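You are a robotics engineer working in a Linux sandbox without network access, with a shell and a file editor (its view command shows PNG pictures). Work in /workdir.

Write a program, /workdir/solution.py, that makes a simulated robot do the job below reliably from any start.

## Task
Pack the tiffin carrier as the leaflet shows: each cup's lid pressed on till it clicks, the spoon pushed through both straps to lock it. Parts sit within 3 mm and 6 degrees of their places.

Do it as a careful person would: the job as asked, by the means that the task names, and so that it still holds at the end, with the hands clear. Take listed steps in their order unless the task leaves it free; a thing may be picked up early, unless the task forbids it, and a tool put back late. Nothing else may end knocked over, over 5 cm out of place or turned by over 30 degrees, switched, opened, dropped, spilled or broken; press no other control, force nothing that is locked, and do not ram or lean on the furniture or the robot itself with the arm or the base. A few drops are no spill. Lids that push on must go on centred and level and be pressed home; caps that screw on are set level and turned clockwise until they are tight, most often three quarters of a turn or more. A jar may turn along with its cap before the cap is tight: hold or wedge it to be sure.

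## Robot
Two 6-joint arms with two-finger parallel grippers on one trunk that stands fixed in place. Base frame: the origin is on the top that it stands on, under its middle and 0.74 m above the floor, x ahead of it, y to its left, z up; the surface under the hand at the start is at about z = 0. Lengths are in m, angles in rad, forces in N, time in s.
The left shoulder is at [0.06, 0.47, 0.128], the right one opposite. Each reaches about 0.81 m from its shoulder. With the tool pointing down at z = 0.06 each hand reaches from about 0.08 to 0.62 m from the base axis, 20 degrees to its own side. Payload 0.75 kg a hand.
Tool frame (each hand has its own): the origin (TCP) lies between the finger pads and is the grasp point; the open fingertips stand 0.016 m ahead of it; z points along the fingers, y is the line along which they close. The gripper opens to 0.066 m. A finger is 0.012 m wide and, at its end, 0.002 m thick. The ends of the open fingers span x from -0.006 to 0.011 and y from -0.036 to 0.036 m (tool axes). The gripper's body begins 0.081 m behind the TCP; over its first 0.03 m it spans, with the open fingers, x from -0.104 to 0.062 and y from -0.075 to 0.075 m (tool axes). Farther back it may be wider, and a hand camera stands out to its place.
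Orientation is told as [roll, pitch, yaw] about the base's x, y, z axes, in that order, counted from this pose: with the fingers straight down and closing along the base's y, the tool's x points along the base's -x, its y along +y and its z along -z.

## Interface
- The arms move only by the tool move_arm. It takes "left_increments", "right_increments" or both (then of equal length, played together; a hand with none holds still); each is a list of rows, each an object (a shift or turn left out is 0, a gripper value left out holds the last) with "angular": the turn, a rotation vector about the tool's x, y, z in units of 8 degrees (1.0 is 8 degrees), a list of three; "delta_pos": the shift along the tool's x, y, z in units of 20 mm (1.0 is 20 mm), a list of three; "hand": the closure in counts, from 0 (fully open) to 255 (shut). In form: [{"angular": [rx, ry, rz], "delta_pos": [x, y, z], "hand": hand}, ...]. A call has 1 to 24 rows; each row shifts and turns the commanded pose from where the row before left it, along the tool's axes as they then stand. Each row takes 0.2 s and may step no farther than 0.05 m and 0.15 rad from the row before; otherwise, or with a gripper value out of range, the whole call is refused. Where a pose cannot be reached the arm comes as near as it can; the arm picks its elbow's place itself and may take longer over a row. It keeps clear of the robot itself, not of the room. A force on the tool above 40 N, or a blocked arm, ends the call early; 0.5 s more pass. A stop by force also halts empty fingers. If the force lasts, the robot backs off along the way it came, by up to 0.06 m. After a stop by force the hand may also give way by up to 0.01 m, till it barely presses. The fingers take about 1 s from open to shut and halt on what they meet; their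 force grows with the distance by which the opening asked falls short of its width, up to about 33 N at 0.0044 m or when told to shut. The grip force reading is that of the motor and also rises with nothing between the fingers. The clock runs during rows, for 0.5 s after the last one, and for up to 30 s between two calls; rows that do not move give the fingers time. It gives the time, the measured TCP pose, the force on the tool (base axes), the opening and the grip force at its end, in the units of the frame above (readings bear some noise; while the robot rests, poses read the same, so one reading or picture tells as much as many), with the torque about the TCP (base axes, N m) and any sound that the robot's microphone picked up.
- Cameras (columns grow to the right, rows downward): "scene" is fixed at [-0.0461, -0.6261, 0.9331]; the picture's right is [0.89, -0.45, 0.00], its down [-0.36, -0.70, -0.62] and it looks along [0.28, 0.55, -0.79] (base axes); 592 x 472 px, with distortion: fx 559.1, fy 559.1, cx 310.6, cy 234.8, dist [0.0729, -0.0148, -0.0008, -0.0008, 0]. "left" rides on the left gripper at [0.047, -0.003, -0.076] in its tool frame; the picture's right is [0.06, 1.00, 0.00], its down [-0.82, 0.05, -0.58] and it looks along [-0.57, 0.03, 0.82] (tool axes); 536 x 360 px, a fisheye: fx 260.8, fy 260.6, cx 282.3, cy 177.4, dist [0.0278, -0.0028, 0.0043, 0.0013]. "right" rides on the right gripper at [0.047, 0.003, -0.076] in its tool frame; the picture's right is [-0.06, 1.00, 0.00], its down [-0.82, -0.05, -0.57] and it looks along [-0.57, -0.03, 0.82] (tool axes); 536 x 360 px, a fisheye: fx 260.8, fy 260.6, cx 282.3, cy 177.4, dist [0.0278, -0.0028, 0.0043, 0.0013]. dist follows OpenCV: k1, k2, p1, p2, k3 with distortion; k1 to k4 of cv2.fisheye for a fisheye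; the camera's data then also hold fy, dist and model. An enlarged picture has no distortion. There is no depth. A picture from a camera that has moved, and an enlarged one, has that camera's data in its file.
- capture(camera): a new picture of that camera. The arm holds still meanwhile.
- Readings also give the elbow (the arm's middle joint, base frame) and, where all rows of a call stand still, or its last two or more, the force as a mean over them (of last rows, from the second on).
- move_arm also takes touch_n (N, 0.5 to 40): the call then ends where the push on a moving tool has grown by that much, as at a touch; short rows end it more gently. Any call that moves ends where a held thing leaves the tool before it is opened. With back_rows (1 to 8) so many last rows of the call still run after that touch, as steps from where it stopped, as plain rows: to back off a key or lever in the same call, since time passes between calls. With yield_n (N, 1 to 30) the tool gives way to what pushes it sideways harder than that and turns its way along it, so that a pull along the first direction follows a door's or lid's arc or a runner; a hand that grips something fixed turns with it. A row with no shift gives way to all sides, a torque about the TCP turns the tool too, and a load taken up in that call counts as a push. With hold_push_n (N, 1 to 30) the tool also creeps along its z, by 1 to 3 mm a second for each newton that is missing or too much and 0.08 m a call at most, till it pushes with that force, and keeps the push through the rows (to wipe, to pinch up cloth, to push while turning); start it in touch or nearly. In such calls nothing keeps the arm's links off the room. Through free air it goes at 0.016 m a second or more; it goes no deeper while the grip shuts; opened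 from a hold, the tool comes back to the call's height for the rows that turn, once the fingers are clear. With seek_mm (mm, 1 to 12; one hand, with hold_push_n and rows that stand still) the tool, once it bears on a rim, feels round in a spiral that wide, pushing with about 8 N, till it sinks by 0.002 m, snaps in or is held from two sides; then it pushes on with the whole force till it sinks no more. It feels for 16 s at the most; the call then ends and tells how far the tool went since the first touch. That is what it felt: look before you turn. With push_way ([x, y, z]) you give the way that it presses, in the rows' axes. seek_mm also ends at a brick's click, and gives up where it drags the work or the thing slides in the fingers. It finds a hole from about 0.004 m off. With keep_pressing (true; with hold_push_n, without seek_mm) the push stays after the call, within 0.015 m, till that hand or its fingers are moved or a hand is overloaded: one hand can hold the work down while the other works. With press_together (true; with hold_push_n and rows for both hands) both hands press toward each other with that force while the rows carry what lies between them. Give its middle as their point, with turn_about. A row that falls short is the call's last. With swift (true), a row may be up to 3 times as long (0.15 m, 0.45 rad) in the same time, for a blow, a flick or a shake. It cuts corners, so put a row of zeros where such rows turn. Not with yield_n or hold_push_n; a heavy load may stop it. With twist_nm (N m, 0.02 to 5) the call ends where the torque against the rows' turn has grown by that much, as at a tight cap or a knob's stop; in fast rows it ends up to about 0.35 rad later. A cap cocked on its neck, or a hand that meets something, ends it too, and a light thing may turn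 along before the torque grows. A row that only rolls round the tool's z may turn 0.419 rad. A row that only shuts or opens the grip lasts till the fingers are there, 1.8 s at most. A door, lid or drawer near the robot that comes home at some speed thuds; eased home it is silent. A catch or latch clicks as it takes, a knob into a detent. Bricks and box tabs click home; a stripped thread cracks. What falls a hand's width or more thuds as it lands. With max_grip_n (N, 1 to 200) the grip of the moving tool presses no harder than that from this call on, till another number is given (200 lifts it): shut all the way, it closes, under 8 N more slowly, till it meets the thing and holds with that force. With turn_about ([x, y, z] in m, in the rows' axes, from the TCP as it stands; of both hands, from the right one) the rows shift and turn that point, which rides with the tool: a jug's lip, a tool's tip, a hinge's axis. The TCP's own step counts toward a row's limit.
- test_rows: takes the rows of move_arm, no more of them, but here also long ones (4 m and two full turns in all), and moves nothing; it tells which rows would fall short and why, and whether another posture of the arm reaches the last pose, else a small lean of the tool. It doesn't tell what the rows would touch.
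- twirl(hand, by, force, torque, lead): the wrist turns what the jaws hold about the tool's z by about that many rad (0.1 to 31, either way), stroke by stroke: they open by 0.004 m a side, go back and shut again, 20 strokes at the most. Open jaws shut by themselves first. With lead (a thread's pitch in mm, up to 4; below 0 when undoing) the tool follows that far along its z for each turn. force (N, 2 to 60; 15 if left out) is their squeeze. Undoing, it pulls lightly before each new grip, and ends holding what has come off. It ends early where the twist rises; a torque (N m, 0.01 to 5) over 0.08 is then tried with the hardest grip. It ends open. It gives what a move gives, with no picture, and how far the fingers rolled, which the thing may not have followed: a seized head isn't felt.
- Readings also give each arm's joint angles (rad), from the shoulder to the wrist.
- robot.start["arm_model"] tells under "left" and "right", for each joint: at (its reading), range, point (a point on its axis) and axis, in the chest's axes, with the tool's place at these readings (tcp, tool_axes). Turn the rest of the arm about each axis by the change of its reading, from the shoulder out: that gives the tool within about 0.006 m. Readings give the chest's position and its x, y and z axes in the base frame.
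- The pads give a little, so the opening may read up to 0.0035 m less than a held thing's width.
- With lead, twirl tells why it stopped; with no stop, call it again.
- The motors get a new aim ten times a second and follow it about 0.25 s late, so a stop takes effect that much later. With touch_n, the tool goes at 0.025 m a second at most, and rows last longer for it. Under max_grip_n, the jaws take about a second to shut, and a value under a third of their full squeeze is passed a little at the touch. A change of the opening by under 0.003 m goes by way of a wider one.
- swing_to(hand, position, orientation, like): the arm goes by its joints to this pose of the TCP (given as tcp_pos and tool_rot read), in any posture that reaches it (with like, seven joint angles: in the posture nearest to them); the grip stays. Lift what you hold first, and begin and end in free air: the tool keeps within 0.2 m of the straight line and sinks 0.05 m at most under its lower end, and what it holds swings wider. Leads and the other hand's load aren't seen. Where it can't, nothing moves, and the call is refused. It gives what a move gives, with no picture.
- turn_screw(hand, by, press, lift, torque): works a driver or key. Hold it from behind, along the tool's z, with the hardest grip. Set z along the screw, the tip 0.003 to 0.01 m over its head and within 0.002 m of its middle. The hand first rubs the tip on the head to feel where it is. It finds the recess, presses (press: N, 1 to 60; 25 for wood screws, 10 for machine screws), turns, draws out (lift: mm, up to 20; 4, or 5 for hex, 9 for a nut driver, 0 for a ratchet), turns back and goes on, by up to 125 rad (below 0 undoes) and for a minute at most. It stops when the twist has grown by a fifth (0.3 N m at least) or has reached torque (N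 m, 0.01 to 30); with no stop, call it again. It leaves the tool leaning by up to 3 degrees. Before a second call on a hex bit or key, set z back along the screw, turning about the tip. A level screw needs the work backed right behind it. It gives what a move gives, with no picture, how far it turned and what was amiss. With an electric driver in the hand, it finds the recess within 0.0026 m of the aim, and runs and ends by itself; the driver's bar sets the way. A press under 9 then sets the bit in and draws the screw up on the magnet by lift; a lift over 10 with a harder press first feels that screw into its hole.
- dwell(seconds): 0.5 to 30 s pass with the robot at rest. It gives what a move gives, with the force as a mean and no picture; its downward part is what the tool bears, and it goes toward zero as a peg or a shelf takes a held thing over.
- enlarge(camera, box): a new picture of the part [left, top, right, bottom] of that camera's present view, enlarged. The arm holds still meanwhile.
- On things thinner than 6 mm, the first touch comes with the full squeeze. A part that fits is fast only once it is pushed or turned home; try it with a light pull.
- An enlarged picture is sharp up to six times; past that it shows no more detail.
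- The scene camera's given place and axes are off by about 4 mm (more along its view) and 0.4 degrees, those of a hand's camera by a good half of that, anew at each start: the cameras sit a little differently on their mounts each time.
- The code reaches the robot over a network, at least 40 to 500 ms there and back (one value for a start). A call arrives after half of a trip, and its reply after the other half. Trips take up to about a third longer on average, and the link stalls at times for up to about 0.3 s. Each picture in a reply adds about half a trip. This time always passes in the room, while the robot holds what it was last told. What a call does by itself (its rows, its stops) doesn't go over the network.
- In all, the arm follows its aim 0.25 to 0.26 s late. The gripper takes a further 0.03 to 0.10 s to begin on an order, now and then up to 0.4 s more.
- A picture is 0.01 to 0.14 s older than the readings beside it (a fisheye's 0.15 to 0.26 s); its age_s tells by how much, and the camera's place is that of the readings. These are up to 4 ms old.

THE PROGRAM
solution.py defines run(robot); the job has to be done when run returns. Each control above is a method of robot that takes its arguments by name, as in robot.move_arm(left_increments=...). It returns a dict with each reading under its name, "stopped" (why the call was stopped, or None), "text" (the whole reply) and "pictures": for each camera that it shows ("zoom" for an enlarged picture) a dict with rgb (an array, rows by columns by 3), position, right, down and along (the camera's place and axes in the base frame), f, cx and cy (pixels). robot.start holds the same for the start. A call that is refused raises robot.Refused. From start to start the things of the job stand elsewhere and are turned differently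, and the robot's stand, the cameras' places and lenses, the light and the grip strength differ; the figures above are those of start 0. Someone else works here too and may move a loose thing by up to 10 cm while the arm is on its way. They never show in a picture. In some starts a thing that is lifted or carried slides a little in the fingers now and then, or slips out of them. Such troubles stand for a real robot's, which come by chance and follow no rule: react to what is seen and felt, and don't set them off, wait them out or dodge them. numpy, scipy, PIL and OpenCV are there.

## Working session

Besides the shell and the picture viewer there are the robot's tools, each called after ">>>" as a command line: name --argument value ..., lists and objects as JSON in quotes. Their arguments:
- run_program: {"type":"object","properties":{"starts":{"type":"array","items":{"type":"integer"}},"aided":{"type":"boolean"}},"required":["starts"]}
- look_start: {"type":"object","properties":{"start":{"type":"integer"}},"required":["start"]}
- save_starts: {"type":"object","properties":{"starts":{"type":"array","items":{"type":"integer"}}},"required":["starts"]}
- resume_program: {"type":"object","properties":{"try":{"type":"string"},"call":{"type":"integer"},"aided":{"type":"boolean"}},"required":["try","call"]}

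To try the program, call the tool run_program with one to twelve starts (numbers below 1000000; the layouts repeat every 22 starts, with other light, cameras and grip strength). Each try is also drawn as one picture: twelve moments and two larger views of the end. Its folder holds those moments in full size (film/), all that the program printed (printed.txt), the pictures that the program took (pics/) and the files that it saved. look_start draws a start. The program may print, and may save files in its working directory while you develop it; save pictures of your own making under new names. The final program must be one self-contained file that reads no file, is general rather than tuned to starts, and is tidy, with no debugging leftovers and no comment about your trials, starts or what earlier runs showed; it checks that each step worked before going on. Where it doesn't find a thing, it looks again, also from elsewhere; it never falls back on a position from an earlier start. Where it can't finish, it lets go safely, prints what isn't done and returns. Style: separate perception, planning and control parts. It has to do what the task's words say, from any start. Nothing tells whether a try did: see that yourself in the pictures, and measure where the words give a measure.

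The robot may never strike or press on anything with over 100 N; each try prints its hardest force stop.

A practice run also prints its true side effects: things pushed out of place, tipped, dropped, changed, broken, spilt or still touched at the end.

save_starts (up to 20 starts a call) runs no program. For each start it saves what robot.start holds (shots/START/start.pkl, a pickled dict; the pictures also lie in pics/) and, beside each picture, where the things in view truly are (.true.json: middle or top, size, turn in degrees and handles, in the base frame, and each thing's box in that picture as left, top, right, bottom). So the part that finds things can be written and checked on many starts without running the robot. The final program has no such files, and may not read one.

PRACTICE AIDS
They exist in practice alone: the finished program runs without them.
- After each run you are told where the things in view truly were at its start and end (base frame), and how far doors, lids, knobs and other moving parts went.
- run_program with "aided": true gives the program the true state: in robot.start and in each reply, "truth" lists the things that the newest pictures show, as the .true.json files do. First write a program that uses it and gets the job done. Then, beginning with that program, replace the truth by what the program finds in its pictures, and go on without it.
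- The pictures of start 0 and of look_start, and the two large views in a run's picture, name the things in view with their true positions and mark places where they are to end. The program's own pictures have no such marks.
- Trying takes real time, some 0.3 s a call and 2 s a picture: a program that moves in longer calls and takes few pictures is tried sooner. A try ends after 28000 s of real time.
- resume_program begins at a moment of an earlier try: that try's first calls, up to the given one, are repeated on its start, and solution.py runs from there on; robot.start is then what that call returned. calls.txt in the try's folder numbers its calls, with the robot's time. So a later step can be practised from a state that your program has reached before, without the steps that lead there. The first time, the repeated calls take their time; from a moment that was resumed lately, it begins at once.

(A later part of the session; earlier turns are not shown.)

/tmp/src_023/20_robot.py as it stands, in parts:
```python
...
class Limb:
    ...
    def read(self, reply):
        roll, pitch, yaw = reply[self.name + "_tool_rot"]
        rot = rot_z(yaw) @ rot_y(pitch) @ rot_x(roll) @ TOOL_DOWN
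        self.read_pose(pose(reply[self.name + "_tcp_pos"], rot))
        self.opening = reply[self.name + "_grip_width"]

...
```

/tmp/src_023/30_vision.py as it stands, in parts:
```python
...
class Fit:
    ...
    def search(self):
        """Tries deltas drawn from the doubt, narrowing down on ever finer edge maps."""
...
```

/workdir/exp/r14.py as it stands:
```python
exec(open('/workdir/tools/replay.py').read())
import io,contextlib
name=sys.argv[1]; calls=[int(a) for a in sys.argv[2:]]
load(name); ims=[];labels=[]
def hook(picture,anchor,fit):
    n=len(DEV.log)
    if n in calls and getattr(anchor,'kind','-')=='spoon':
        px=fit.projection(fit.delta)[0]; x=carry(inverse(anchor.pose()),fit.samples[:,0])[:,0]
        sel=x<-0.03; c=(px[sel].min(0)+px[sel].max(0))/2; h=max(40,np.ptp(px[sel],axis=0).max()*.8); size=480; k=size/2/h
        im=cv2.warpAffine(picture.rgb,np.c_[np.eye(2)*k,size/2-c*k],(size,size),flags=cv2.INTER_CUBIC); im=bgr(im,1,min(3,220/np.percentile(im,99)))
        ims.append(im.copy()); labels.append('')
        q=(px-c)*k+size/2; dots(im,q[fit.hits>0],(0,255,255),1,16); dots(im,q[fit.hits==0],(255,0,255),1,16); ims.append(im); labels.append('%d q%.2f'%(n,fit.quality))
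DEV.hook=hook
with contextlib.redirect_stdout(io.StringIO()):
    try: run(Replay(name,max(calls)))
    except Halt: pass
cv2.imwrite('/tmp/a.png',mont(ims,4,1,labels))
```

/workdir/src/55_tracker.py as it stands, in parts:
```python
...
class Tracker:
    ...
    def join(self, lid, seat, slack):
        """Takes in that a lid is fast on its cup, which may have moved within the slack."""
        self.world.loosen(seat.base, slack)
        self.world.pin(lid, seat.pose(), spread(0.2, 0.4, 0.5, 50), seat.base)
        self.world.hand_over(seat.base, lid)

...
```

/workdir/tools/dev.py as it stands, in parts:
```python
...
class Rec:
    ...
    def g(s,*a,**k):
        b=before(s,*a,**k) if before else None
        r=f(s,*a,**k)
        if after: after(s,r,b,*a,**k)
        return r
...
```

```bash
cd /workdir; cat /tmp/lug.log; export OMP_NUM_THREADS=1 OPENBLAS_NUM_THREADS=1; sed -i 's/sel=x<-0.03; c=/sel=(x<-0.03 if "TIP" in os.environ else x>0.03)|(len(x[x>.03])<3); c=/; s/^import io,contextlib/import io,contextlib,os/; s/max()\*.8)/max()*.6)/; s/        ims.append(im.copy()); labels.append(..)$//' exp/r14.py; grep 'AT spoon' runs/025_start144/dev.txt | cut -c1-4 | tr '\n' ' '; python3 exp/r14.py 025_start144 727 729 786 805 807 817 820 860
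```

```text
025_start147 79; 025_start153 81; 822  825  828  832  835  838  841  844  847  850  854  858  
```

View /tmp/a.png

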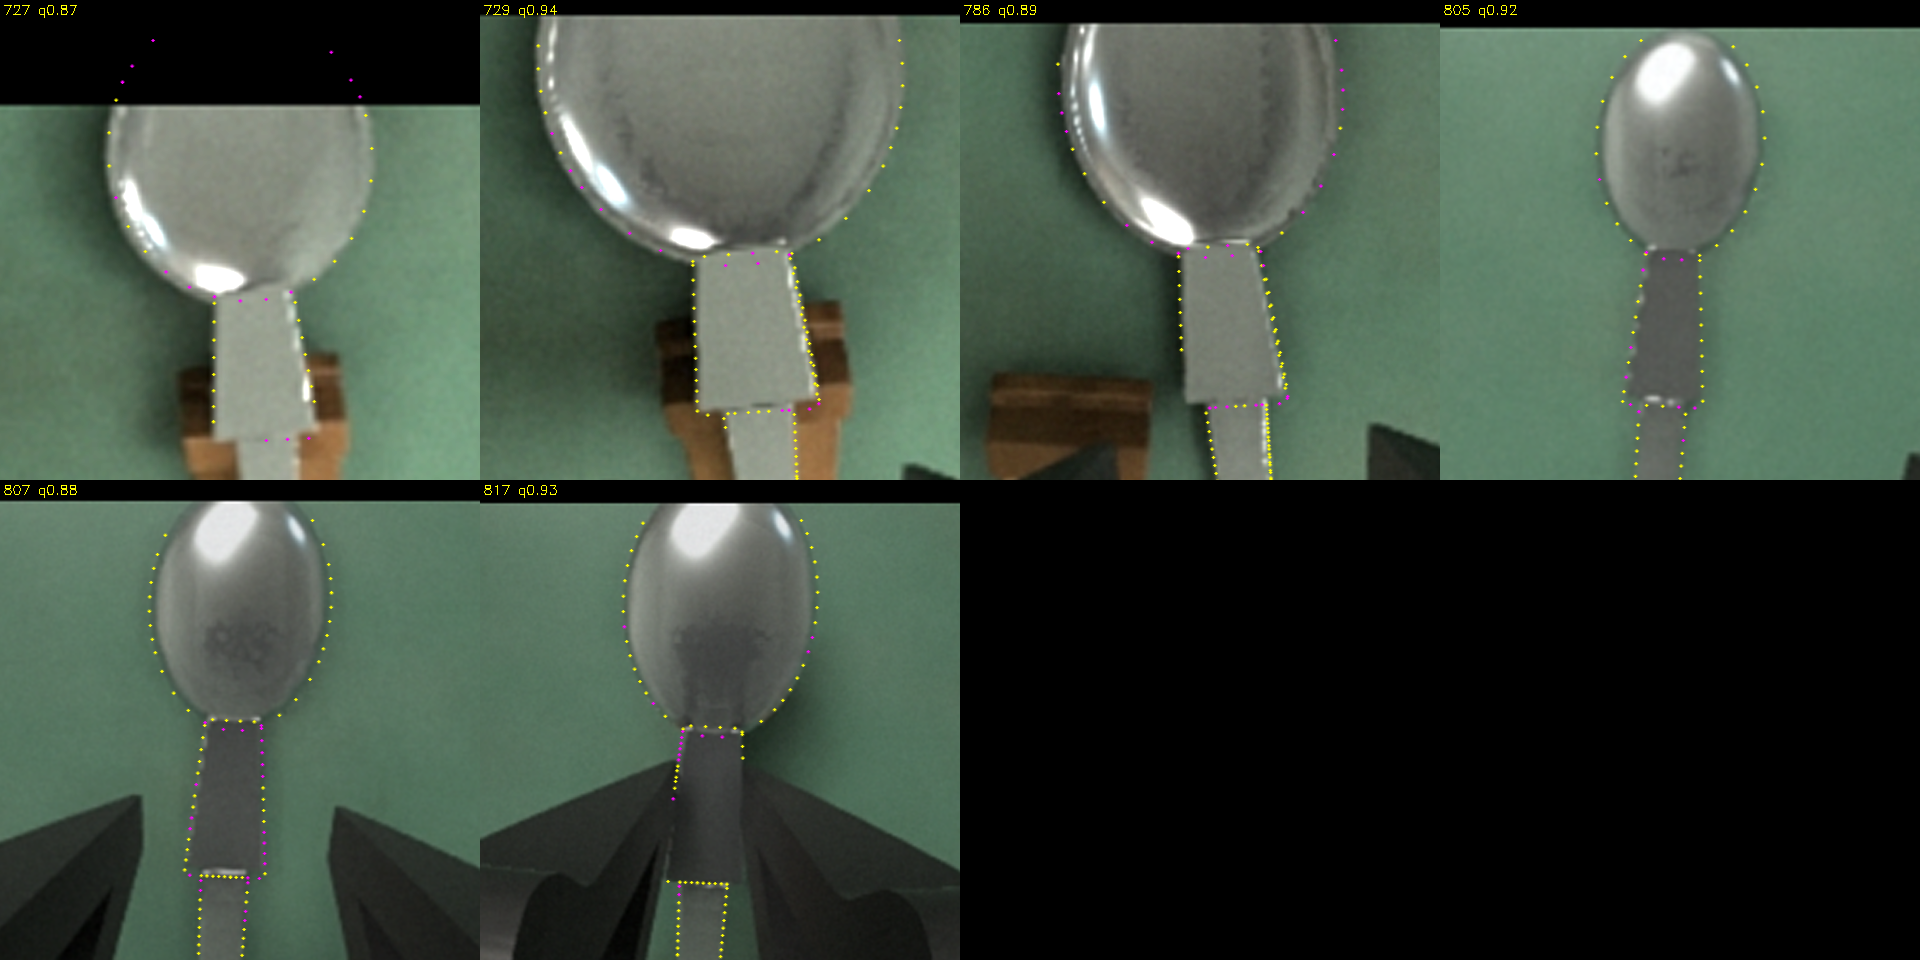

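```bash
cd /workdir; cat > exp/r20.py <<'E'
import re,glob,sys
out=[]
for f in sorted(glob.glob('runs/0%s*/dev.txt'%sys.argv[1])):
    L=open(f).read().split('\n'); P=[i for i,l in enumerate(L) if '== plan' in l]+[len(L)]
    for a,b in zip(P,P[1:]):
        if 'plan spoon at' not in L[a]: continue
        seg=L[a:b]; g=[i for i,l in enumerate(seg) if 'grip 0.0' in l]
        if not g: continue
        see=[l for l in seg[:g[0]] if 'see spoon' in l][-1]; m=re.search(r'err \[.* (\S+) *\].*tilt (\S+)',see)
        aft=[l for l in seg[g[0]:g[0]+5] if 'see spoon' in l]; ta=re.search(r'tilt (\S+)',aft[0]) if aft else None
        out.append('%s %s%s%s w%s z%s t%s>%s%s'%(f[5:-8].replace('_start',':')[1:],'R' if 'by right' in L[a] else 'L',re.search(r'lean (\S+)',L[a])[1],'T' if 'press' in seg[g[0]-1] else '',seg[g[0]].split()[-2],m and m[1],m and m[2],ta and ta[1].split('/')[1],' DROP' if any('slipped out' in l for l in seg) else ' TWIST' if any('twisted' in l for l in seg) else ''))
print(' | '.join(o for o in out if ' R' in o or 'DROP' in o or float(o.split()[2][1:])<12)); print(len(out))
E
python3 exp/r20.py '2[1-5]'; cat /tmp/lug.log
```

```text
21:67 R-0 w12.7 z1.6 t0.9/0>0 | 21:68 R-0 w12.3 z0.9 t0.7/0>0 | 21:71 R0 w12.9 z0.5 t0.8/0>0 | 21:73 R-0 w12.5 z0.8 t0.7/0>0 | 21:80 R-0T w12.5 z-0.7 t0.3/0>1 | 21:82 R-15 w12.5 z0.2 t1.3/0>0 | 21:84 R0 w12.3 z0.1 t0.2/0>0 | 22:11 R-50 w10.2 z-0.9 t0.2/0>11 | 22:11 R-49T w11.2 z2.7 t1.4/1>3 | 22:11 R-44T w10.9 z2.4 t1.4/1>0 | 22:8 R-15 w12.7 z0.4 t1.0/0>0 | 22:8 L-49T w11.2 z2.9 t1.3/1>2 | 23:102 R-0 w12.5 z-1.4 t0.7/0>0 | 23:94 R-0 w12.6 z1. t1.4/0>0 | 23:96 R-15 w12.6 z0.9 t1.4/0>0 | 23:99 R-53 w1.3 z1.4 t0.1/0>None | 23:99 R-52 w1.1 z1.2 t0.6/0>None | 23:99 R-52 w0.0 z6.5 t2.8/10>None | 23:99 R-50 w0.0 z4.6 t2.5/1>None | 23:99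 R-50T w11.2 z1.6 t1.8/1>None DROP | 23:99 R-51T w12.2 z0.2 t1.7/1>None DROP | 23:99 R-50T w8.6 z-1.3 t1.2/1>None DROP | 23:99 R-50T w8.7 z0.8 t1.6/1>None DROP | 24:110 R-0 w12.5 z1.1 t1.0/0>0 | 24:111 R-0 w12.2 z1. t0.7/0>0 | 24:115 R-0T w12.7 z1.7 t1.5/0>0 | 24:117 R-0 w12.2 z0.5 t0.8/0>0 | 24:121 R-28 w12.7 z-0.6 t0.3/0>0 | 24:121 L-44T w11.1 z2.8 t1.3/1>1 DROP | 24:124 R-0 w13.0 z-0.3 t0.8/0>3 | 24:126 R-15 w12.9 z1.2 t1.1/0>0 | 24:127 R-0 w12.5 z-0. t0.6/0>0 | 24:128 R-0 w12.4 z-0. t2.1/0>0 | 24:129 R-0 w12.8 z0.2 t0.6/0>9 | 25:133 R-0 w12.4 z1.7 t3.0/0>0 | 25:135 R-50 w14.9 z1.1 t2.6/0>2 | 25:137 R-1 w12.5 z1.1 t1.6/0>0 | 25:140 R-38 w11.8 z0.9 t2.2/0>2 DROP | 25:140 R-38T w11.2 z0.4 t1.5/1>None DROP | 25:140 R-37T w10.9 z1.4 t1.0/1>6 DROP | 25:140 R-38T w9.2 z-5.6 t0.5/180>180 | 25:141 R-15 w12.2 z0.9 t1.5/0>0 | 25:143 R-27 w13.0 z-0.1 t0.5/0>0 | 25:143 L-44T w10.9 z2.8 t1.4/1>1 | 25:144 R-38 w0.0 z1.8 t2.7/0>None | 25:144 R-33 w0.0 z-1.3 t6.2/9>None | 25:144 R-34 w0.0 z13.5 t2.8/1>None | 25:144 R-31 w0.0 z7.9 t1.6/1>None | 25:144 R-26 w10.4 z4. t1.7/1>8 DROP | 25:145 R-0 w12.1 z2. t4.6/0>0 | 25:146 R-1 w12.9 z0.4 t1.1/0>0 | 25:147 R-15 w12.8 z0.2 t2.5/0>0 | 25:153 R-28 w12.8 z-1.1 t0.4/1>1
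91
025_start147 79; 025_start153 81; 025_start146 104; 025_start145 78; 025_start144 79; 
```

```bash
cd /workdir; cat /tmp/lug.log; top -bn1 | head -12 | tail -6; sed -n 1,40p exp/s2.py
```

```text
025_start147 79; 025_start153 81; 025_start146 104; 025_start145 78; 025_start144 79; 025_start143 84;   PID USER      PR  NI    VIRT    RES    SHR S  %CPU  %MEM     TIME+ COMMAND
16117 agent     20   0  653824 281628  52412 R 101.8   6.9   0:57.84 python3.13
16137 agent     20   0  637588 265084  52284 R 101.8   6.5   0:21.14 python3.13
    1 root      10 -10   67532  14488   9916 S   0.0   0.4   3:25.91 process_a+
    2 root      20   0       0      0      0 S   0.0   0.0   0:00.01 kthreadd
    3 root      20   0       0      0      0 S   0.0   0.0   0:00.00 pool_work+
def body(robot):
    h=Handler(robot); h.survey(list(h.world.missing),least=2)
    thing=max((t for t in h.world.things if t.kind in ROUND),key=lambda t:t.pose()[0,3])
    try: h.fill(h.planner.spots(thing)[0],thing)
    except (Setback,Unfinished) as e: print('NOT',e)
    h.withdraw()
def run(robot): dev_run(robot,body)
```

```bash
cd /workdir; ls; tail -5 /tmp/lug.log; ls /tmp/lug | wc -l; ps aux | grep python | head; wc -l src/*
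```

```text
__pycache__
exp
pics
runs
shots
solution.py
src
start0
tools
v
025_start147 79; 025_start153 81; 025_start146 104; 025_start145 78; 025_start144 79; 025_start143 84; 025_start141 95; 7
agent    15984  0.0  0.0   3528  2408 ?        S    08:49   0:00 xargs -P2 -n1 python3 exp/r19.py
agent    16174  0.0  0.0   4320  2640 ?        S    08:54   0:00 grep python
   144 src/00_head.py
   203 src/10_shapes.py
   160 src/20_robot.py
   269 src/30_vision.py
   288 src/40_world.py
   158 src/50_finder.py
   141 src/55_tracker.py
   450 src/60_planning.py
   132 src/70_control.py
   331 src/80_job.py
  2276 total
```

```bash
cd /workdir; cat src/00_head.py src/40_world.py src/55_tracker.py
```

```text
"""Packs a tiffin carrier: three tiers, six lidded cups, the cover and the locking spoon.

Models      shapes of the parts and of the robot, and the arms' kinematics
Perception  fits those shapes to the edges in pictures; one Kalman filter holds the
            poses of the parts and the calibration errors of the arms and cameras
Planning    grasps, set-down spots and collision-free paths
Control     follows joint paths while making up for the joints' friction
Job         the leaflet's steps, each of them checked before the next
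"""
import itertools
from collections import namedtuple
from contextlib import suppress
from functools import lru_cache

import cv2
import numpy as np
from scipy.linalg import block_diag
from scipy.spatial import ConvexHull, cKDTree
from scipy.spatial.transform import Rotation

MM = 1e-3
DEG = np.pi / 180
AHEAD, _, UP = np.eye(3)
HANDS = ("left", "right")


class Setback(Exception):
    """A step did not work out this time."""


class Blocked(Setback):
    """An arm has met something."""


class Unfinished(Exception):
    """The job cannot go on."""


# ======================================================================================
# Models: poses
# ======================================================================================

def rot_x(angle):
    c, s = np.cos(angle), np.sin(angle)
    return np.array([[1, 0, 0], [0, c, -s], [0, s, c]])


def rot_y(angle):
    c, s = np.cos(angle), np.sin(angle)
    return np.array([[c, 0, s], [0, 1, 0], [-s, 0, c]])


def rot_z(angle):
    c, s = np.cos(angle), np.sin(angle)
    return np.array([[c, -s, 0], [s, c, 0], [0, 0, 1]])


def rot_of(vector):
    return cv2.Rodrigues(np.asarray(vector, float))[0]


def vector_of(rot):
    sine = np.array([rot[2, 1] - rot[1, 2], rot[0, 2] - rot[2, 0], rot[1, 0] - rot[0, 1]]) / 2
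    return sine if np.trace(rot) > 2.99999 else cv2.Rodrigues(rot)[0].ravel()


def pose(position=(0, 0, 0), rot=None):
    result = np.eye(4)
    result[:3, 3] = position
    if rot is not None:
        result[:3, :3] = rot
    return result


def inverse(t):
    return pose(-t[:3, 3] @ t[:3, :3], t[:3, :3].T)


def carry(t, points):
    return np.asarray(points) @ t[:3, :3].T + t[:3, 3]


def nudged(t, delta):
    """The pose shifted by delta[:3] and turned about its own origin by delta[3:]."""
    return pose(t[:3, 3] + delta[:3], rot_of(delta[3:]) @ t[:3, :3])


def difference(t, reference):
    """The delta that nudges the reference onto t."""
    return np.r_[t[:3, 3] - reference[:3, 3], vector_of(t[:3, :3] @ reference[:3, :3].T)]


def raised(t, height):
    return pose(UP * height) @ t


def yaw_of(t):
    return np.arctan2(t[1, 0], t[0, 0])


def tilt_of(t):
    return np.arccos(np.clip(t[2, 2], -1, 1))


def levelled(t, height=None):
    """The pose turned upright by the shortest way, at the given height if there is one."""
    axis = np.cross(t[:3, 2], UP)
    rot = rot_of(axis / (norm(axis) + 1e-12) * tilt_of(t)) @ t[:3, :3]
    return pose([t[0, 3], t[1, 3], t[2, 3] if height is None else height], rot)


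def lever(offset):
    """Maps a delta about one origin to the same motion about an origin at this offset."""
    result = np.eye(6)
    x, y, z = offset
    result[:3, 3:] = [[0, z, -y], [-z, 0, x], [y, -x, 0]]
    return result


def norm(vectors):
    return np.linalg.norm(vectors, axis=-1)


def unit(vectors):
    return vectors / (norm(vectors)[..., None] + 1e-12)


def wrapped(angle):
    return (angle + np.pi) % (2 * np.pi) - np.pi


def deviation(place, goal, points, direction=UP):
    """How far these points are from where the goal would have them: across a direction and along it."""
    shifts = carry(place, points) - carry(goal, points)
    along = shifts @ direction
    return np.array([norm(shifts - np.outer(along, direction)).max(), abs(along).max()])


def spread(across, height, tilt, turn):
    """Covariance of a delta from its standard deviations in mm and degrees."""
    return np.diag(np.square([across * MM, across * MM, height * MM,
                              tilt * DEG, tilt * DEG, turn * DEG]))


# ======================================================================================
# Perception: the world model
# ======================================================================================

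STILL = spread(0, 0, 0, 0)
Match = namedtuple("Match", "fit slack")


class Thing:
    """A part or a camera, with its pose relative to its bearer: a limb, a thing or none."""

    def __init__(self, kind, local, bearer=None):
        self.kind, self.shape = kind, SHAPES.get(kind)
        self.local, self.bearer = local, bearer

    def pose(self):
        return base_of(self.bearer) @ self.local

    def goes_with(self, other):
        return other in (self, self.bearer) or isinstance(self.bearer, Thing) and self.bearer.goes_with(other)

    def turn(self, turn):
        self.local = self.local @ turn

    def correct(self, change):
        self.local = nudged(self.local, change)


def base_of(bearer):
    return np.eye(4) if bearer is None else bearer.pose()


def axes_of(bearer):
    """Turns a delta from the bearer's axes into the base's."""
    return np.kron(np.eye(2), base_of(bearer)[:3, :3])


def stacked(readings):
    rows, values, noises = zip(*readings)
    return np.concatenate(rows), np.concatenate(values), block_diag(*noises)


class World:
    """A Kalman filter over the poses of things and cameras and the errors of the limbs.

    A thing that has gone missing stays among the things, as an obstacle, until it is found.
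    """

    def __init__(self, start):
        self.things, self.slots, self.doubt = [], {}, np.zeros((0, 0))
        self.limbs = {name: self.enrol(Limb(name, start), Limb.DOUBT) for name in HANDS}
        self.clutter, self.ground = [], ConvexHull([*ring(0.05), self.limbs["left"].shoulder[:2, 3]])
        self.cameras = {}
        for name, data in start["pictures"].items():
            limb = self.limbs.get(name)
            camera = Thing("camera", inverse(base_of(limb)) @ camera_pose(data), limb)
            doubt = spread(2.3, 2.8, 0.25, 0.25) if limb else spread(5, 6, 0.45, 0.45)
            self.cameras[name] = self.enrol(camera, doubt)
        self.missing = [self.enrol(Thing(kind, pose()), np.zeros((6, 6)))
                        for kind, count in KIT.items() for _ in range(count)]

    def enrol(self, item, doubt):
        slot = self.slots[item] = slice(len(self.doubt), len(self.doubt) + len(doubt))
        self.doubt = np.pad(self.doubt, (0, len(doubt)))
        self.doubt[slot, slot] = doubt
        return item

    def known(self):
        return [thing for thing in self.things if not any(map(thing.goes_with, self.missing))]

    def loose(self, kind):
        return [thing for thing in self.known() if thing.kind == kind and thing.bearer is None]

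    def lose(self, thing):
        """Takes it that the thing is no longer where it was; if it was carried, it has fallen."""
        self.hand_over(thing, None)
        thing.local = levelled(thing.local, 0)
        self.missing.append(thing)

    def find(self, thing, place, doubt):
        """Takes a missing thing to be at this place, whatever was known of it before."""
        slot = self.slots[thing]
        self.doubt[slot] = self.doubt[:, slot] = 0
        self.doubt[slot, slot] = doubt
        thing.bearer, thing.local = None, place
        self.missing.remove(thing)
        self.ground = ConvexHull(np.r_[self.ground.points, carry(place, thing.shape.skin[::12])[:, :2]])
        if thing not in self.things:
            self.things.append(thing)
            if thing.kind == "spoon":
                self.clutter.append((SPOON_REST, levelled(place, 0)))

    def held_by(self, limb):
        return next((thing for thing in self.things if thing.bearer is limb), None)

    def slopes(self, item, origin):
        """How the item's delta about this origin depends on the state."""
        if item is None:
            return np.zeros((6, len(self.doubt)))
        is_limb = isinstance(item, Limb)
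        result = self.slopes(None if is_limb else item.bearer, origin)
        own = item.sensitivity() if is_limb else axes_of(item.bearer)
        result[:, self.slots[item]] = lever(origin - item.pose()[:3, 3]) @ own
        return result

    def surprise(self, rows, values, noise):
        return values @ np.linalg.solve(rows @ self.doubt @ rows.T + noise, values)

    def update(self, rows, values, noise):
        shared = rows @ self.doubt
        gain = np.linalg.solve(shared @ rows.T + noise, shared).T
        lessened = self.doubt - gain @ shared
        self.doubt = (lessened + lessened.T) / 2
        for item, slot in self.slots.items():
            item.correct(gain[slot] @ values)

    def loosen(self, thing, doubt):
        """Allows that the thing has moved on its bearer."""
        axes, slot = axes_of(thing.bearer), self.slots[thing]
        self.doubt[slot, slot] += axes.T @ doubt @ axes

    def unsettle(self, limb, angles):
        """Allows that the joints' offsets have changed by about these angles."""
        index = self.slots[limb].start + np.arange(6)
        self.doubt[index, index] += np.square(angles)

    def pin(self, thing, place, doubt, reference=None):
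        """Takes in that the thing stands at this place, as seen from the reference."""
        origin = thing.pose()[:3, 3]
        rows = self.slopes(thing, origin) - self.slopes(reference, origin)
        self.update(rows, difference(place, thing.pose()), doubt)

    def hand_over(self, thing, bearer):
        place = thing.pose()
        change = np.eye(len(self.doubt))
        change[self.slots[thing]] = axes_of(bearer).T @ (self.slopes(thing, place[:3, 3])
                                                         - self.slopes(bearer, place[:3, 3]))
        self.doubt = change @ self.doubt @ change.T
        thing.bearer, thing.local = bearer, inverse(base_of(bearer)) @ place

    def fixtures(self):
        return [(HEAD_POLE, pose())] + [limb.base() for limb in self.limbs.values()] + self.clutter


class Eyes:
    """Takes pictures and corrects the world model by them."""

    def __init__(self, robot, world):
        self.robot, self.world = robot, world
        self.scene_lens = Lens(robot.start["pictures"]["scene"])

    def hand_picture(self, limb):
        picture = Picture(self.robot.capture(camera=limb.name)["pictures"][limb.name], limb.name)
        start = self.robot.start
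        mount = inverse(Limb(limb.name, start).pose()) @ camera_pose(start["pictures"][limb.name])
        limb.read_pose(picture.read_pose @ inverse(mount))
        return picture

    def scene_tile(self, centre, width):
        size = self.scene_lens.size
        half = size / size[0] * np.clip(width, size[0] / 6, size[0]) / 2
        centre = np.clip(centre, half, size - half)
        corners = np.r_[centre - half, centre + half].round().astype(int)
        return self.robot.enlarge(camera="scene", box=corners.tolist())["pictures"]["zoom"]

    def scene_picture(self, *things, margin=0.03):
        """An enlarged view of these things."""
        lens, view = self.scene_lens, inverse(self.world.cameras["scene"].pose())
        points = np.concatenate([carry(view @ thing.pose(), thing.shape.skin) for thing in things])
        pixels = lens.project(points)
        extent = np.ptp(pixels, axis=0) + 2 * margin * lens.focal / points[:, 2].mean()
        centre = (pixels.min(axis=0) + pixels.max(axis=0)) / 2
        return Picture(self.scene_tile(centre, (extent / lens.size).max() * lens.size[0]), "scene")

    def overview(self):
        size = self.scene_lens.size
        return Picture(mosaic([self.scene_tile(size * [u, v], 0.37 * size[0])
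                               for u, v in itertools.product((0, 0.5, 1), repeat=2)]), "scene")

    def screens(self, picture, things=(), margin=-0.3 * MM):
        """What may hide these things in the picture."""
        world = self.world
        screens = [(*fixture, 3 * MM) for fixture in world.fixtures()]
        for name, limb in world.limbs.items():
            if name == picture.camera:
                screens += [(*link, 1.2 * MM) for link in limb.shapes() if link[0] is not PALM]
            else:
                screens += [(*link, 3 * MM) for link in limb.shapes()]
        return screens + [(t.shape, t.pose(), margin) for t in world.known() if t not in things]

    def outline(self, picture, thing):
        return visible_outline(thing.shape, thing.pose(), picture, self.world.cameras[picture.camera].pose(),
                               self.screens(picture, [thing]))

    def match(self, picture, anchor, samples, slack):
        """Fits edge samples that go with the anchor, which may have moved within the slack."""
        world, camera = self.world, self.world.cameras[picture.camera]
        origin = samples[:, 0].mean(axis=0)
        slopes = world.slopes(anchor, origin) - world.slopes(camera, origin)
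        shift = lever(origin - base_of(anchor)[:3, 3])
        return Fit(picture, camera.pose(), samples, origin,
                   slopes @ world.doubt @ slopes.T + shift @ slack @ shift.T)

    def reading(self, fit, anchor, blur=STILL):
        """Rows, values and noise for the filter; the blur is what the samples' own errors leave open."""
        camera = self.world.cameras[fit.picture.camera]
        slopes = self.world.slopes(anchor, fit.origin) - self.world.slopes(camera, fit.origin)
        floor = np.hypot(0.2, 0.4 * fit.pixel / MM)
        noise = np.eye(6) + fit.rows @ (blur + spread(floor, floor, 0.25, 0.2)) @ fit.rows.T
        return fit.rows @ slopes, fit.values, noise

    def best_fit(self, picture, thing, slacks):
        """Fits a thing with all that it bears, trying ever wider slacks while the fit is poor.

        A short arc fits any rim, so a glimpse of a round thing gets no slack.
        """
        outlines = [self.outline(picture, part) for part in self.world.things if part.goes_with(thing)]
        samples, share = np.concatenate([outline for outline, _ in outlines]), max(share for _, share in outlines)
        if len(samples) < 16 or share < 0.15:
            return None
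        if thing.kind in ROUND and share < 0.3:
            slacks = ()
        best = Match(self.match(picture, thing, samples, STILL), slacks[0] if slacks else STILL)
        for rank, slack in enumerate(slacks):
            fit = self.match(picture, thing, samples, slack)
            if fit.quality > (max(best.fit.quality + 0.08, 0.5) if rank else best.fit.quality + 0.03):
                best = Match(fit, slack)
            if best.fit.quality > 0.6:
                break
        return best

    def accept(self, matches, thing):
        """Takes in fits if they agree with each other and, within their slack, with the model."""
        world, doubt = self.world, self.world.doubt.copy()
        reading = stacked([self.reading(fit, thing) for fit, _ in matches])
        if world.surprise(*reading) > 6 + 4 * len(matches):
            world.loosen(thing, max((slack for _, slack in matches), key=np.trace))
        if world.surprise(*reading) > 40:
            world.doubt = doubt
            return False
        world.update(*reading)
        return True

    def measure(self, pictures, thing, *slacks):
        """Corrects the pose of a thing, which may have moved within the slacks before the pictures.

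        Tells whether it is there, or None if the pictures cannot show that.
        """
        matches = list(filter(None, (self.best_fit(picture, thing, slacks) for picture in pictures)))
        good = sorted((m for m in matches if m.fit.quality > 0.42), key=lambda m: -m.fit.quality)
        before = thing.pose()
        if not (good and (self.accept(good, thing) or self.accept(good[:1], thing))):
            return False if matches else None
        if len(slacks) > 1 and deviation(thing.pose(), before, thing.shape.skin).max() > 10 * MM:
            self.world.loosen(thing, slacks[0])
            return self.measure(pictures, thing)
        return True

    def calibrate(self, limb):
        """Takes a picture with a hand's camera and corrects that limb and the things around it."""
        picture = self.hand_picture(limb)
        self.check_mount(picture)
        self.align(picture)
        return picture

    def align(self, picture):
        """Finds where a hand's camera is from all the things that are roughly known."""
        limb = self.world.limbs[picture.camera]
        samples = np.concatenate([self.outline(picture, thing)[0] for thing in self.world.known()
                                  if not thing.goes_with(limb)] + [np.zeros((0, 4, 3))])
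        if len(samples) > 30:
            fit = self.match(picture, None, samples, spread(2, 2, 0.1, 0.1))
            reading = self.reading(fit, None, spread(2, 2, 0.5, 0.5))
            if fit.quality > 0.3 and self.world.surprise(*reading) < 30:
                self.world.update(*reading)

    def check_mount(self, picture):
        """Finds how a hand's camera sits from the fingers that it shows."""
        limb, camera = self.world.limbs[picture.camera], self.world.cameras[picture.camera]
        samples = np.concatenate([visible_outline(*finger, picture, camera.pose(), [])[0]
                                  for finger in limb.shapes()[3:]])
        blur = spread(0.2, 0.3, 0.3, 0.3)
        fit = self.match(picture, limb, samples, blur)
        reading = self.reading(fit, limb, blur)
        if fit.quality > 0.5 and self.world.surprise(*reading) < 30:
            self.world.update(*reading)


# ======================================================================================
# Perception: keeping track of things that may have moved
# ======================================================================================

SLID, NUDGED, TIPPED = spread(2, 0.1, 0.1, 0.5), spread(3, 0.1, 0.1, 3), spread(3, 2, 2.5, 3)
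SHOVED, MOVED = spread(12, 0.1, 0.1, 8), spread(45, 0.1, 0.1, 15)


def slip_of(thing):
    """How far a held thing may slide and turn between the pads."""
    shift = lever(thing.pose()[:3, 3] - carry(thing.bearer.pose(), PAD)) @ axes_of(thing.bearer)
    return shift @ np.diag(np.square([2 * MM, 0.5 * MM, 2 * MM, 4 * DEG, 4 * DEG, 2.5 * DEG])) @ shift.T


def play_of(part):
    """How far a part of the stack may slide at a touch."""
    return SLID / 25 if part.kind in (*TIERS, "cover") else SLID


def distance(thing, place):
    return norm(thing.pose()[:2, 3] - place[:2, 3])


class Tracker:
    """Checks that things are where the world model has them."""

    def __init__(self, eyes):
        self.eyes, self.world = eyes, eyes.world
        self.frame = next(thing for thing in self.world.missing if thing.kind == "frame")

    def take_bearings(self, picture, *without):
        """Refines the camera's pose together with the poses of the things on the table."""
        for thing in sorted(self.world.known(), key=lambda t: distance(t, picture.read_pose)):
            if thing.bearer is None and thing not in without:
                self.eyes.measure([picture], thing)

    def take_stock(self, picture):
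        self.take_bearings(picture)
        Search(self.eyes, picture).run()

    def review(self, picture, place, without):
        """Checks the things around a place; one that is not seen counts as moved if it shows up elsewhere."""
        world = self.world
        unseen = [thing for thing in world.known()
                  if thing.bearer is None and thing not in (without, self.frame) and distance(thing, place) < 0.15
                  and self.eyes.measure([picture], thing, NUDGED) is False]
        if unseen:
            world.missing += unseen
            Search(self.eyes, picture).run()
            world.missing = [thing for thing in world.missing if thing not in unseen]

    def recognise(self, picture, thing):
        """Makes sure of a thing that is about to be taken; the scene camera has the second word."""
        eyes = self.eyes
        if not (eyes.measure([picture], thing, NUDGED, SHOVED)
                or eyes.measure([eyes.scene_picture(thing)], thing, NUDGED)):
            self.world.lose(thing)
            raise Setback("it is not where it was")

    def check_lugs(self, picture, tier):
        """From afar a tier's lugs are easily mistaken; a close picture settles where they are."""
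        scores = Search(self.eyes, picture).lug_scores(tier.kind, tier.pose(), self.eyes.screens(picture, [tier]))
        if scores.max() > scores[[-2, -1, 0, 1, 2]].max() + 1.3:
            tier.turn(LUG_TURNS[scores.argmax()])
            self.world.loosen(tier, spread(1, 0, 0, 3))
            raise Setback("its lugs are elsewhere than they seemed")

    def check_frame(self, *pictures):
        """Follows the frame with all that is in it; tells whether it seems to stand upright."""
        world, frame = self.world, self.frame
        before = frame.pose()
        world.loosen(frame, NUDGED / 200)
        gone = self.eyes.measure(pictures, frame, NUDGED, TIPPED, SHOVED, MOVED) is False
        tilt = tilt_of(frame.pose())
        if tilt > 0.2 * DEG:
            world.loosen(frame, TIPPED)
            world.pin(frame, levelled(frame.pose(), 0), spread(50, 0.1, 0.05, 50))
        if gone and not any(thing.bearer is frame for thing in world.things):
            world.lose(frame)
            raise Setback("the frame is not where it was")
        if distance(frame, before) > 15 * MM:
            raise Setback("the frame has been moved")
        return tilt < 1.2 * DEG and not gone

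    def neighbours(self, thing, seat):
        """The other parts that sit in the frame at about the seat's height."""
        return [part for part in self.world.things
                if part is not self.frame and part.goes_with(self.frame) and not part.goes_with(thing)
                and part.bearer.kind != "lid" and abs(part.pose()[2, 3] - seat.pose()[2, 3]) < 40 * MM]

    def watch(self, limb, thing, seat):
        """Looks with two cameras at a thing near its seat; tells whether both are seen and in order."""
        eyes = self.eyes
        shown = [thing, self.frame] if seat.base else [thing]
        pictures = [eyes.hand_picture(limb), eyes.scene_picture(*shown)]
        slack = slip_of(thing) if thing.bearer is limb else TIPPED
        self.take_bearings(pictures[0], *shown)
        self.world.loosen(thing, slack / 200)
        seen = eyes.measure(pictures, thing, slack, 9 * slack)
        steady = seat.base is None or self.check_frame(*pictures)
        for part in self.neighbours(thing, seat) if seat.base else []:
            eyes.measure(pictures, part, play_of(part))
        return bool(seen and steady)

    def join(self, lid, seat, slack):
        """Takes in that a lid is fast on its cup, which may have moved within the slack."""
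        self.world.loosen(seat.base, slack)
        self.world.pin(lid, seat.pose(), spread(0.2, 0.4, 0.5, 50), seat.base)
        self.world.hand_over(seat.base, lid)

    def cup_hangs(self, limb, lid, seat):
        """Tells whether the cup hangs under the lifted lid rather than stands where it stood."""
        def evidence(picture):
            samples = eyes.outline(picture, cup)[0]
            samples = samples[samples[:, 0, 2] < lid.pose()[2, 3] - 8 * MM]
            return len(samples) > 10 and (eyes.match(picture, cup, samples, SLID / 4).quality - 0.55) * len(samples)

        eyes, cup, scores = self.eyes, seat.base, []
        pictures = [eyes.hand_picture(limb), eyes.scene_picture(lid, self.frame)]
        eyes.measure(pictures, lid, slip_of(lid), 9 * slip_of(lid))
        for local in inverse(cup.bearer.pose()) @ lid.pose() @ inverse(seat.way[0]), cup.local:
            cup.local = local
            scores.append(sum(map(evidence, pictures)))
        if scores[0] > scores[1] + 15:
            self.join(lid, seat, spread(10, 100, 10, 0))
        return cup.bearer is lid

    def see_off(self, limb, thing, seat):
        """Looks at a thing that was let go; if it stands about level on its support, it does so exactly."""
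        world = self.world
        world.loosen(thing, TIPPED / 4)
        for part in [self.frame, *self.neighbours(thing, seat)] if seat.base else []:
            world.loosen(part, play_of(part) / 9)
        if not (self.watch(limb, thing, seat) or self.watch(limb, thing, seat)):
            raise Setback("it is not seen where it was put")
        thing.turn(seat.nearest_turn(thing))
        if seat.forces and seat.miss(thing)[1] < 4 * MM:
            nested = seat.base is self.frame and seat.miss(thing)[0] < 6 * MM
            world.pin(thing, seat.pose(), spread(0.6 if nested else 50, 0.3, 0.15, 50), seat.base)
```

```bash
cd /workdir; cat src/50_finder.py; cat exp/r19.py
```

```text
# ======================================================================================
# Perception: finding things whose place is not known
#
# A thing's level edges at a few heights are swept over the picture's edges as seen from
# above. Each peak is then tested by its colour and by a fit of the whole outline.
# ======================================================================================

Sighting = namedtuple("Sighting", "score kind place fit")
TABLE = np.array([[-0.15, -0.7], [0.95, 1.0]])
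RIMS = {"frame": [9.3, 5.2], "rice tier": [62], "empty tier": [62], "pickle cup": [32],
        "chutney cup": [32], "lid": [8.8], "cover": [9], "spoon": [0], "leaflet": [0, 260], "rack": [39, 190]}
SWEPT_YAWS = {"spoon": np.arange(0, 360, 4) * DEG, "leaflet": np.arange(-40, 40, 1) * DEG,
              "rack": np.arange(-40, 40, 1.5) * DEG}
IN_GLARE = {"rice tier": "empty tier", "pickle cup": "lid", "chutney cup": "lid"}
LUGGED = ("frame", "cover", *TIERS)
LUG_TURNS = [pose(rot=rot_z(yaw * DEG)) for yaw in (*range(0, 90, 2), *range(-90, 0, 2))]
FACES = {"rice tier": (45, 55), "empty tier": (45, 55), "pickle cup": (25, 24), "chutney cup": (25, 24),
         "lid": (22, 9), "cover": (55, 9), "frame": (55, 5), "rack": (22, 39.5)}


def peaks(scores, distance, count):
    """The columns and rows of the highest local maxima."""
    highest = cv2.dilate(scores, np.ones((2 * distance + 1,) * 2))
    rows, columns = np.nonzero((scores >= highest) & (scores > 0.08))
    return np.c_[columns, rows][np.argsort(-scores[rows, columns])[:count]]


def disc(radius, height, least=0.0):
    """Points spread evenly over a level disc, or over its outer part."""
    share = np.linspace(least, 1, 90) ** 0.5
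    angles = 2.4 * np.arange(90)
    return np.c_[radius * share * np.cos(angles), radius * share * np.sin(angles), 0 * share + height] * MM


class Search:
    """Looks for the missing things in one picture."""

    def __init__(self, eyes, picture):
        self.eyes, self.world, self.picture = eyes, eyes.world, picture
        self.camera = self.world.cameras[picture.camera].pose()

    def run(self, floor=0):
        """Takes in the best sightings first; each of them then hides the edges that it explains."""
        world, readings = self.world, []
        sightings = [self.sighting(kind, place) for kind in sorted({thing.kind for thing in world.missing})
                     for place in self.candidates(kind, floor) if self.has_colour(kind, place)]
        for _, kind, place, _ in sorted((s for s in sightings if s.score > 0), key=lambda s: -s.score):
            wanted = [thing for thing in world.missing if thing.kind == kind]
            rivals = self.rivals(kind, place)
            again = wanted and all(t.kind == IN_GLARE.get(kind) for t in rivals) and self.verify(kind, place, rivals)
            if again and again.score > 0:
                world.missing += rivals
                thing = min(wanted, key=lambda t: norm(t.pose()[:3, 3] - place[:3, 3]))
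                height, tilt = (6, 2) if kind == "spoon" else (0.1, 0.05)
                world.find(thing, place, spread(200, height, tilt, 1 if kind in ROUND else 30))
                readings.append(self.eyes.reading(again.fit, thing))
        if readings:
            world.update(*stacked(readings))

    def pixels(self, points):
        return self.picture.lens.project(carry(inverse(self.camera), points))

    def from_above(self, height):
        """The picture's edge points, with normals and weights, as if they all lay at this height."""
        picture, eye = self.picture, self.camera[:3, 3]
        rays = [picture.lens.rays(spots) @ self.camera[:3, :3].T
                for spots in (picture.spots, picture.spots + picture.normals[:, ::-1] * [1, -1])]
        spots, ahead = (eye[:2] + ray[:, :2] * (height - eye[2]) / np.minimum(ray[:, 2:], -1e-3) for ray in rays)
        return spots, unit(ahead - spots)[:, ::-1] * [1, -1], picture.weights

    def candidates(self, kind, floor):
        shape, yaws = SHAPES[kind], SWEPT_YAWS.get(kind, [0])
        floor += 12 * MM * (kind == "spoon")
        cell = 3.5 * MM if kind in SWEPT_YAWS else max(1.6 * MM, shape.high[1] / 30)
        solids = [s for s in shape.solids if s.drawn and (kind in SWEPT_YAWS or isinstance(s, Tube))]
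        samples = np.concatenate([solid.edges(3 * cell) for solid in solids])
        layers = [(EdgeMap(*self.from_above(floor + height * MM), *TABLE, cell),
                   samples[(abs(samples[:, 0, 2] - height * MM) < 1.5 * MM) & (abs(samples[:, 1, 2]) < 0.1)])
                  for height in RIMS[kind]]
        best = best_yaw = 0
        for yaw in yaws:
            turned = [(edges, rim[::1 + len(rim) // 70] @ rot_z(yaw).T) for edges, rim in layers]
            scores = np.mean([edges.sweep(rim[:, 0, :2], np.cross(rim[:, 1], UP)) for edges, rim in turned], axis=0)
            best, best_yaw = np.maximum(best, scores), np.where(scores > best, yaw, best_yaw)
        return [pose([*(TABLE[0] + cell * np.array([u, v])), floor], rot_z(best_yaw[v, u]))
                for u, v in peaks(best, 4, 8 if kind in SWEPT_YAWS else 60 if kind in ROUND else 16)]

    def colour(self, points):
        """Redness, yellowness and brightness, as logarithms; glare leaves only a part in full colour."""
        points = unscreened(points[:, None], self.picture, self.camera, self.eyes.screens(self.picture))[:, 0]
        if len(points) < 10:
            return np.full(3, np.nan)
        red, green, blue = sample(self.picture.rgb, self.pixels(points)).T + 4
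        return np.log([*np.percentile([red / green, green / blue], 90, axis=1), np.median(red + green + blue)])

    def has_colour(self, kind, place):
        if kind not in FACES:
            return True
        red, yellow, bright = self.colour(carry(place, disc(*FACES[kind])))
        if kind == "rack":
            return red > 0.1
        if kind == "pickle cup":
            return red > 0.2
        if kind == "chutney cup":
            return red < 0 and yellow > 0.32
        if kind == "rice tier":
            return 0 < red < 0.45 and yellow > 0.34
        grey = abs(red) < 0.17 and yellow < 0.3
        return grey and (kind != "lid" or bright > self.colour(carry(place, disc(55, 0, 0.5)))[2] + 0.15)

    def rivals(self, kind, place):
        """The known things that leave no room for this one."""
        core = carry(place, SHAPES[kind].centre + 0.8 * (SHAPES[kind].skin - SHAPES[kind].centre))
        return [thing for thing in self.world.known()
                if thing.bearer is None and thing.shape.gap_to(carry(inverse(thing.pose()), core), MM) <= 0]

    def sighting(self, kind, place):
        """The best score and place among the yaws at which the lugs or straps are best borne out."""
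        if kind not in LUGGED:
            return self.verify(kind, place)
        scores = self.lug_scores(kind, place, [])
        tops = np.flatnonzero((scores >= np.roll(scores, 1)) & (scores >= np.roll(scores, -1)))
        return max((self.verify(kind, place @ LUG_TURNS[k]) for k in tops[np.argsort(-scores[tops])[:3]]),
                   key=lambda sighting: sighting.score)

    def lug_scores(self, kind, place, screens):
        """How well the picture bears out the lugs or straps at each of the turns."""
        picture, shape = self.picture, SHAPES[kind]
        fittings = [solid for solid in shape.solids if isinstance(solid, Hull)]
        pixel = norm(carry(place, shape.centre) - self.camera[:3, 3]) / picture.lens.focal[0]
        centre, reach = self.pixels(carry(place, shape.centre)), 1.6 * shape.radius / pixel
        edges = EdgeMap(picture.spots, picture.normals, picture.weights, centre - reach, centre + reach,
                        max(1, (2.5 if kind == "frame" else 1.2) * MM / pixel))

        def support(option):
            eye = carry(inverse(option), self.camera[:3, 3])
            samples = unscreened(placed(shape.outline(eye, 3 * MM, False, fittings), option),
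                                 picture, self.camera, screens)
            spots, ahead = (self.pixels(samples[:, 0] + samples[:, 1] * d) for d in (0, MM))
            return (edges.support(spots, (ahead - spots)[:, ::-1] * [1, -1]) - 0.05).sum()

        return np.array([support(place @ turn) for turn in LUG_TURNS])

    def verify(self, kind, place, rivals=()):
        """How well the picture bears out a thing there (above zero if it does), with the fitted place."""
        screens = self.eyes.screens(self.picture, rivals, 2 * MM)
        samples, share = visible_outline(SHAPES[kind], place, self.picture, self.camera, screens)
        if len(samples) < 16 or share < 0.4:
            return Sighting(-1, kind, place, None)
        doubt, least, weight = ((spread(3, 6, 2, 2), 0.33, 0.4) if kind == "rack"
                                else (spread(3, 0.1, 0.5, 2), 0.55, 0.2))
        fit = Fit(self.picture, self.camera, samples, place[:3, 3], doubt)
        telling = fit.hits[carry(inverse(place), samples[:, 0])[:, 0] > (41 * MM if kind == "spoon" else -1)]
        quality = min(fit.quality, 1.2 * telling.sum() / max(20, len(telling)))
        score = quality - least - weight * (1 - share)
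        return Sighting(score, kind, nudged(place, fit.delta * [1, 1, 0, 0, 0, 1]), fit)


# stores every picture in which a tier that is being handled is measured, with poses and true yaw error
exec(open('/workdir/tools/replay.py').read())
import io,contextlib,re
name=sys.argv[1]; load(name); out=[]; K={'n':0}
_f=Handler.fill
def f(s,seat,thing):
    if thing.kind=='chutney cup': raise Halt()
    K['t']=thing; K['n']+=1; return _f(s,seat,thing)
Handler.fill=f
_p=Picture.__init__
def p(s,data,*a): _p(s,data,*a); s.data=data
Picture.__init__=p
_m=Eyes.measure; seen=set()
def m(s,pictures,thing,*a):
    r=_m(s,pictures,thing,*a)
    if thing is K.get('t') and thing.kind in TIERS:
        e=re.search(r'yaw (\S+)',terr(thing))
        for pic in pictures:
            if not hasattr(pic,'done'):
                pic.done=1; w=s.world; ix={id(v):k for k,v in [*SHAPES.items(),*[(n,globals()[n]) for n in 'PALM UPPER_ARM_SHAPE FOREARM_SHAPE ARM_BASE HEAD_POLE SPOON_REST'.split()],*FINGERS.items()]}
                out.append(dict(job=K['n'],call=len(DEV.log),kind=thing.kind,pose=thing.pose(),held=isinstance(thing.bearer,Limb),seated=isinstance(thing.bearer,Thing),err=e and float(e[1]),cam=pic.camera,campose=w.cameras[pic.camera].pose(),data={k:v for k,v in pic.data.items() if k!='rgb'},screens=[(ix[id(a)],b,c) for a,b,c in s.screens(pic,[thing])]))
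    return r
Eyes.measure=m
with contextlib.redirect_stdout(io.StringIO()):
    try: run(Replay(name))
    except Halt: pass
pickle.dump(out,open(f'/tmp/lug/{name}.pkl','wb')); print(name,len(out),end='; ')
```

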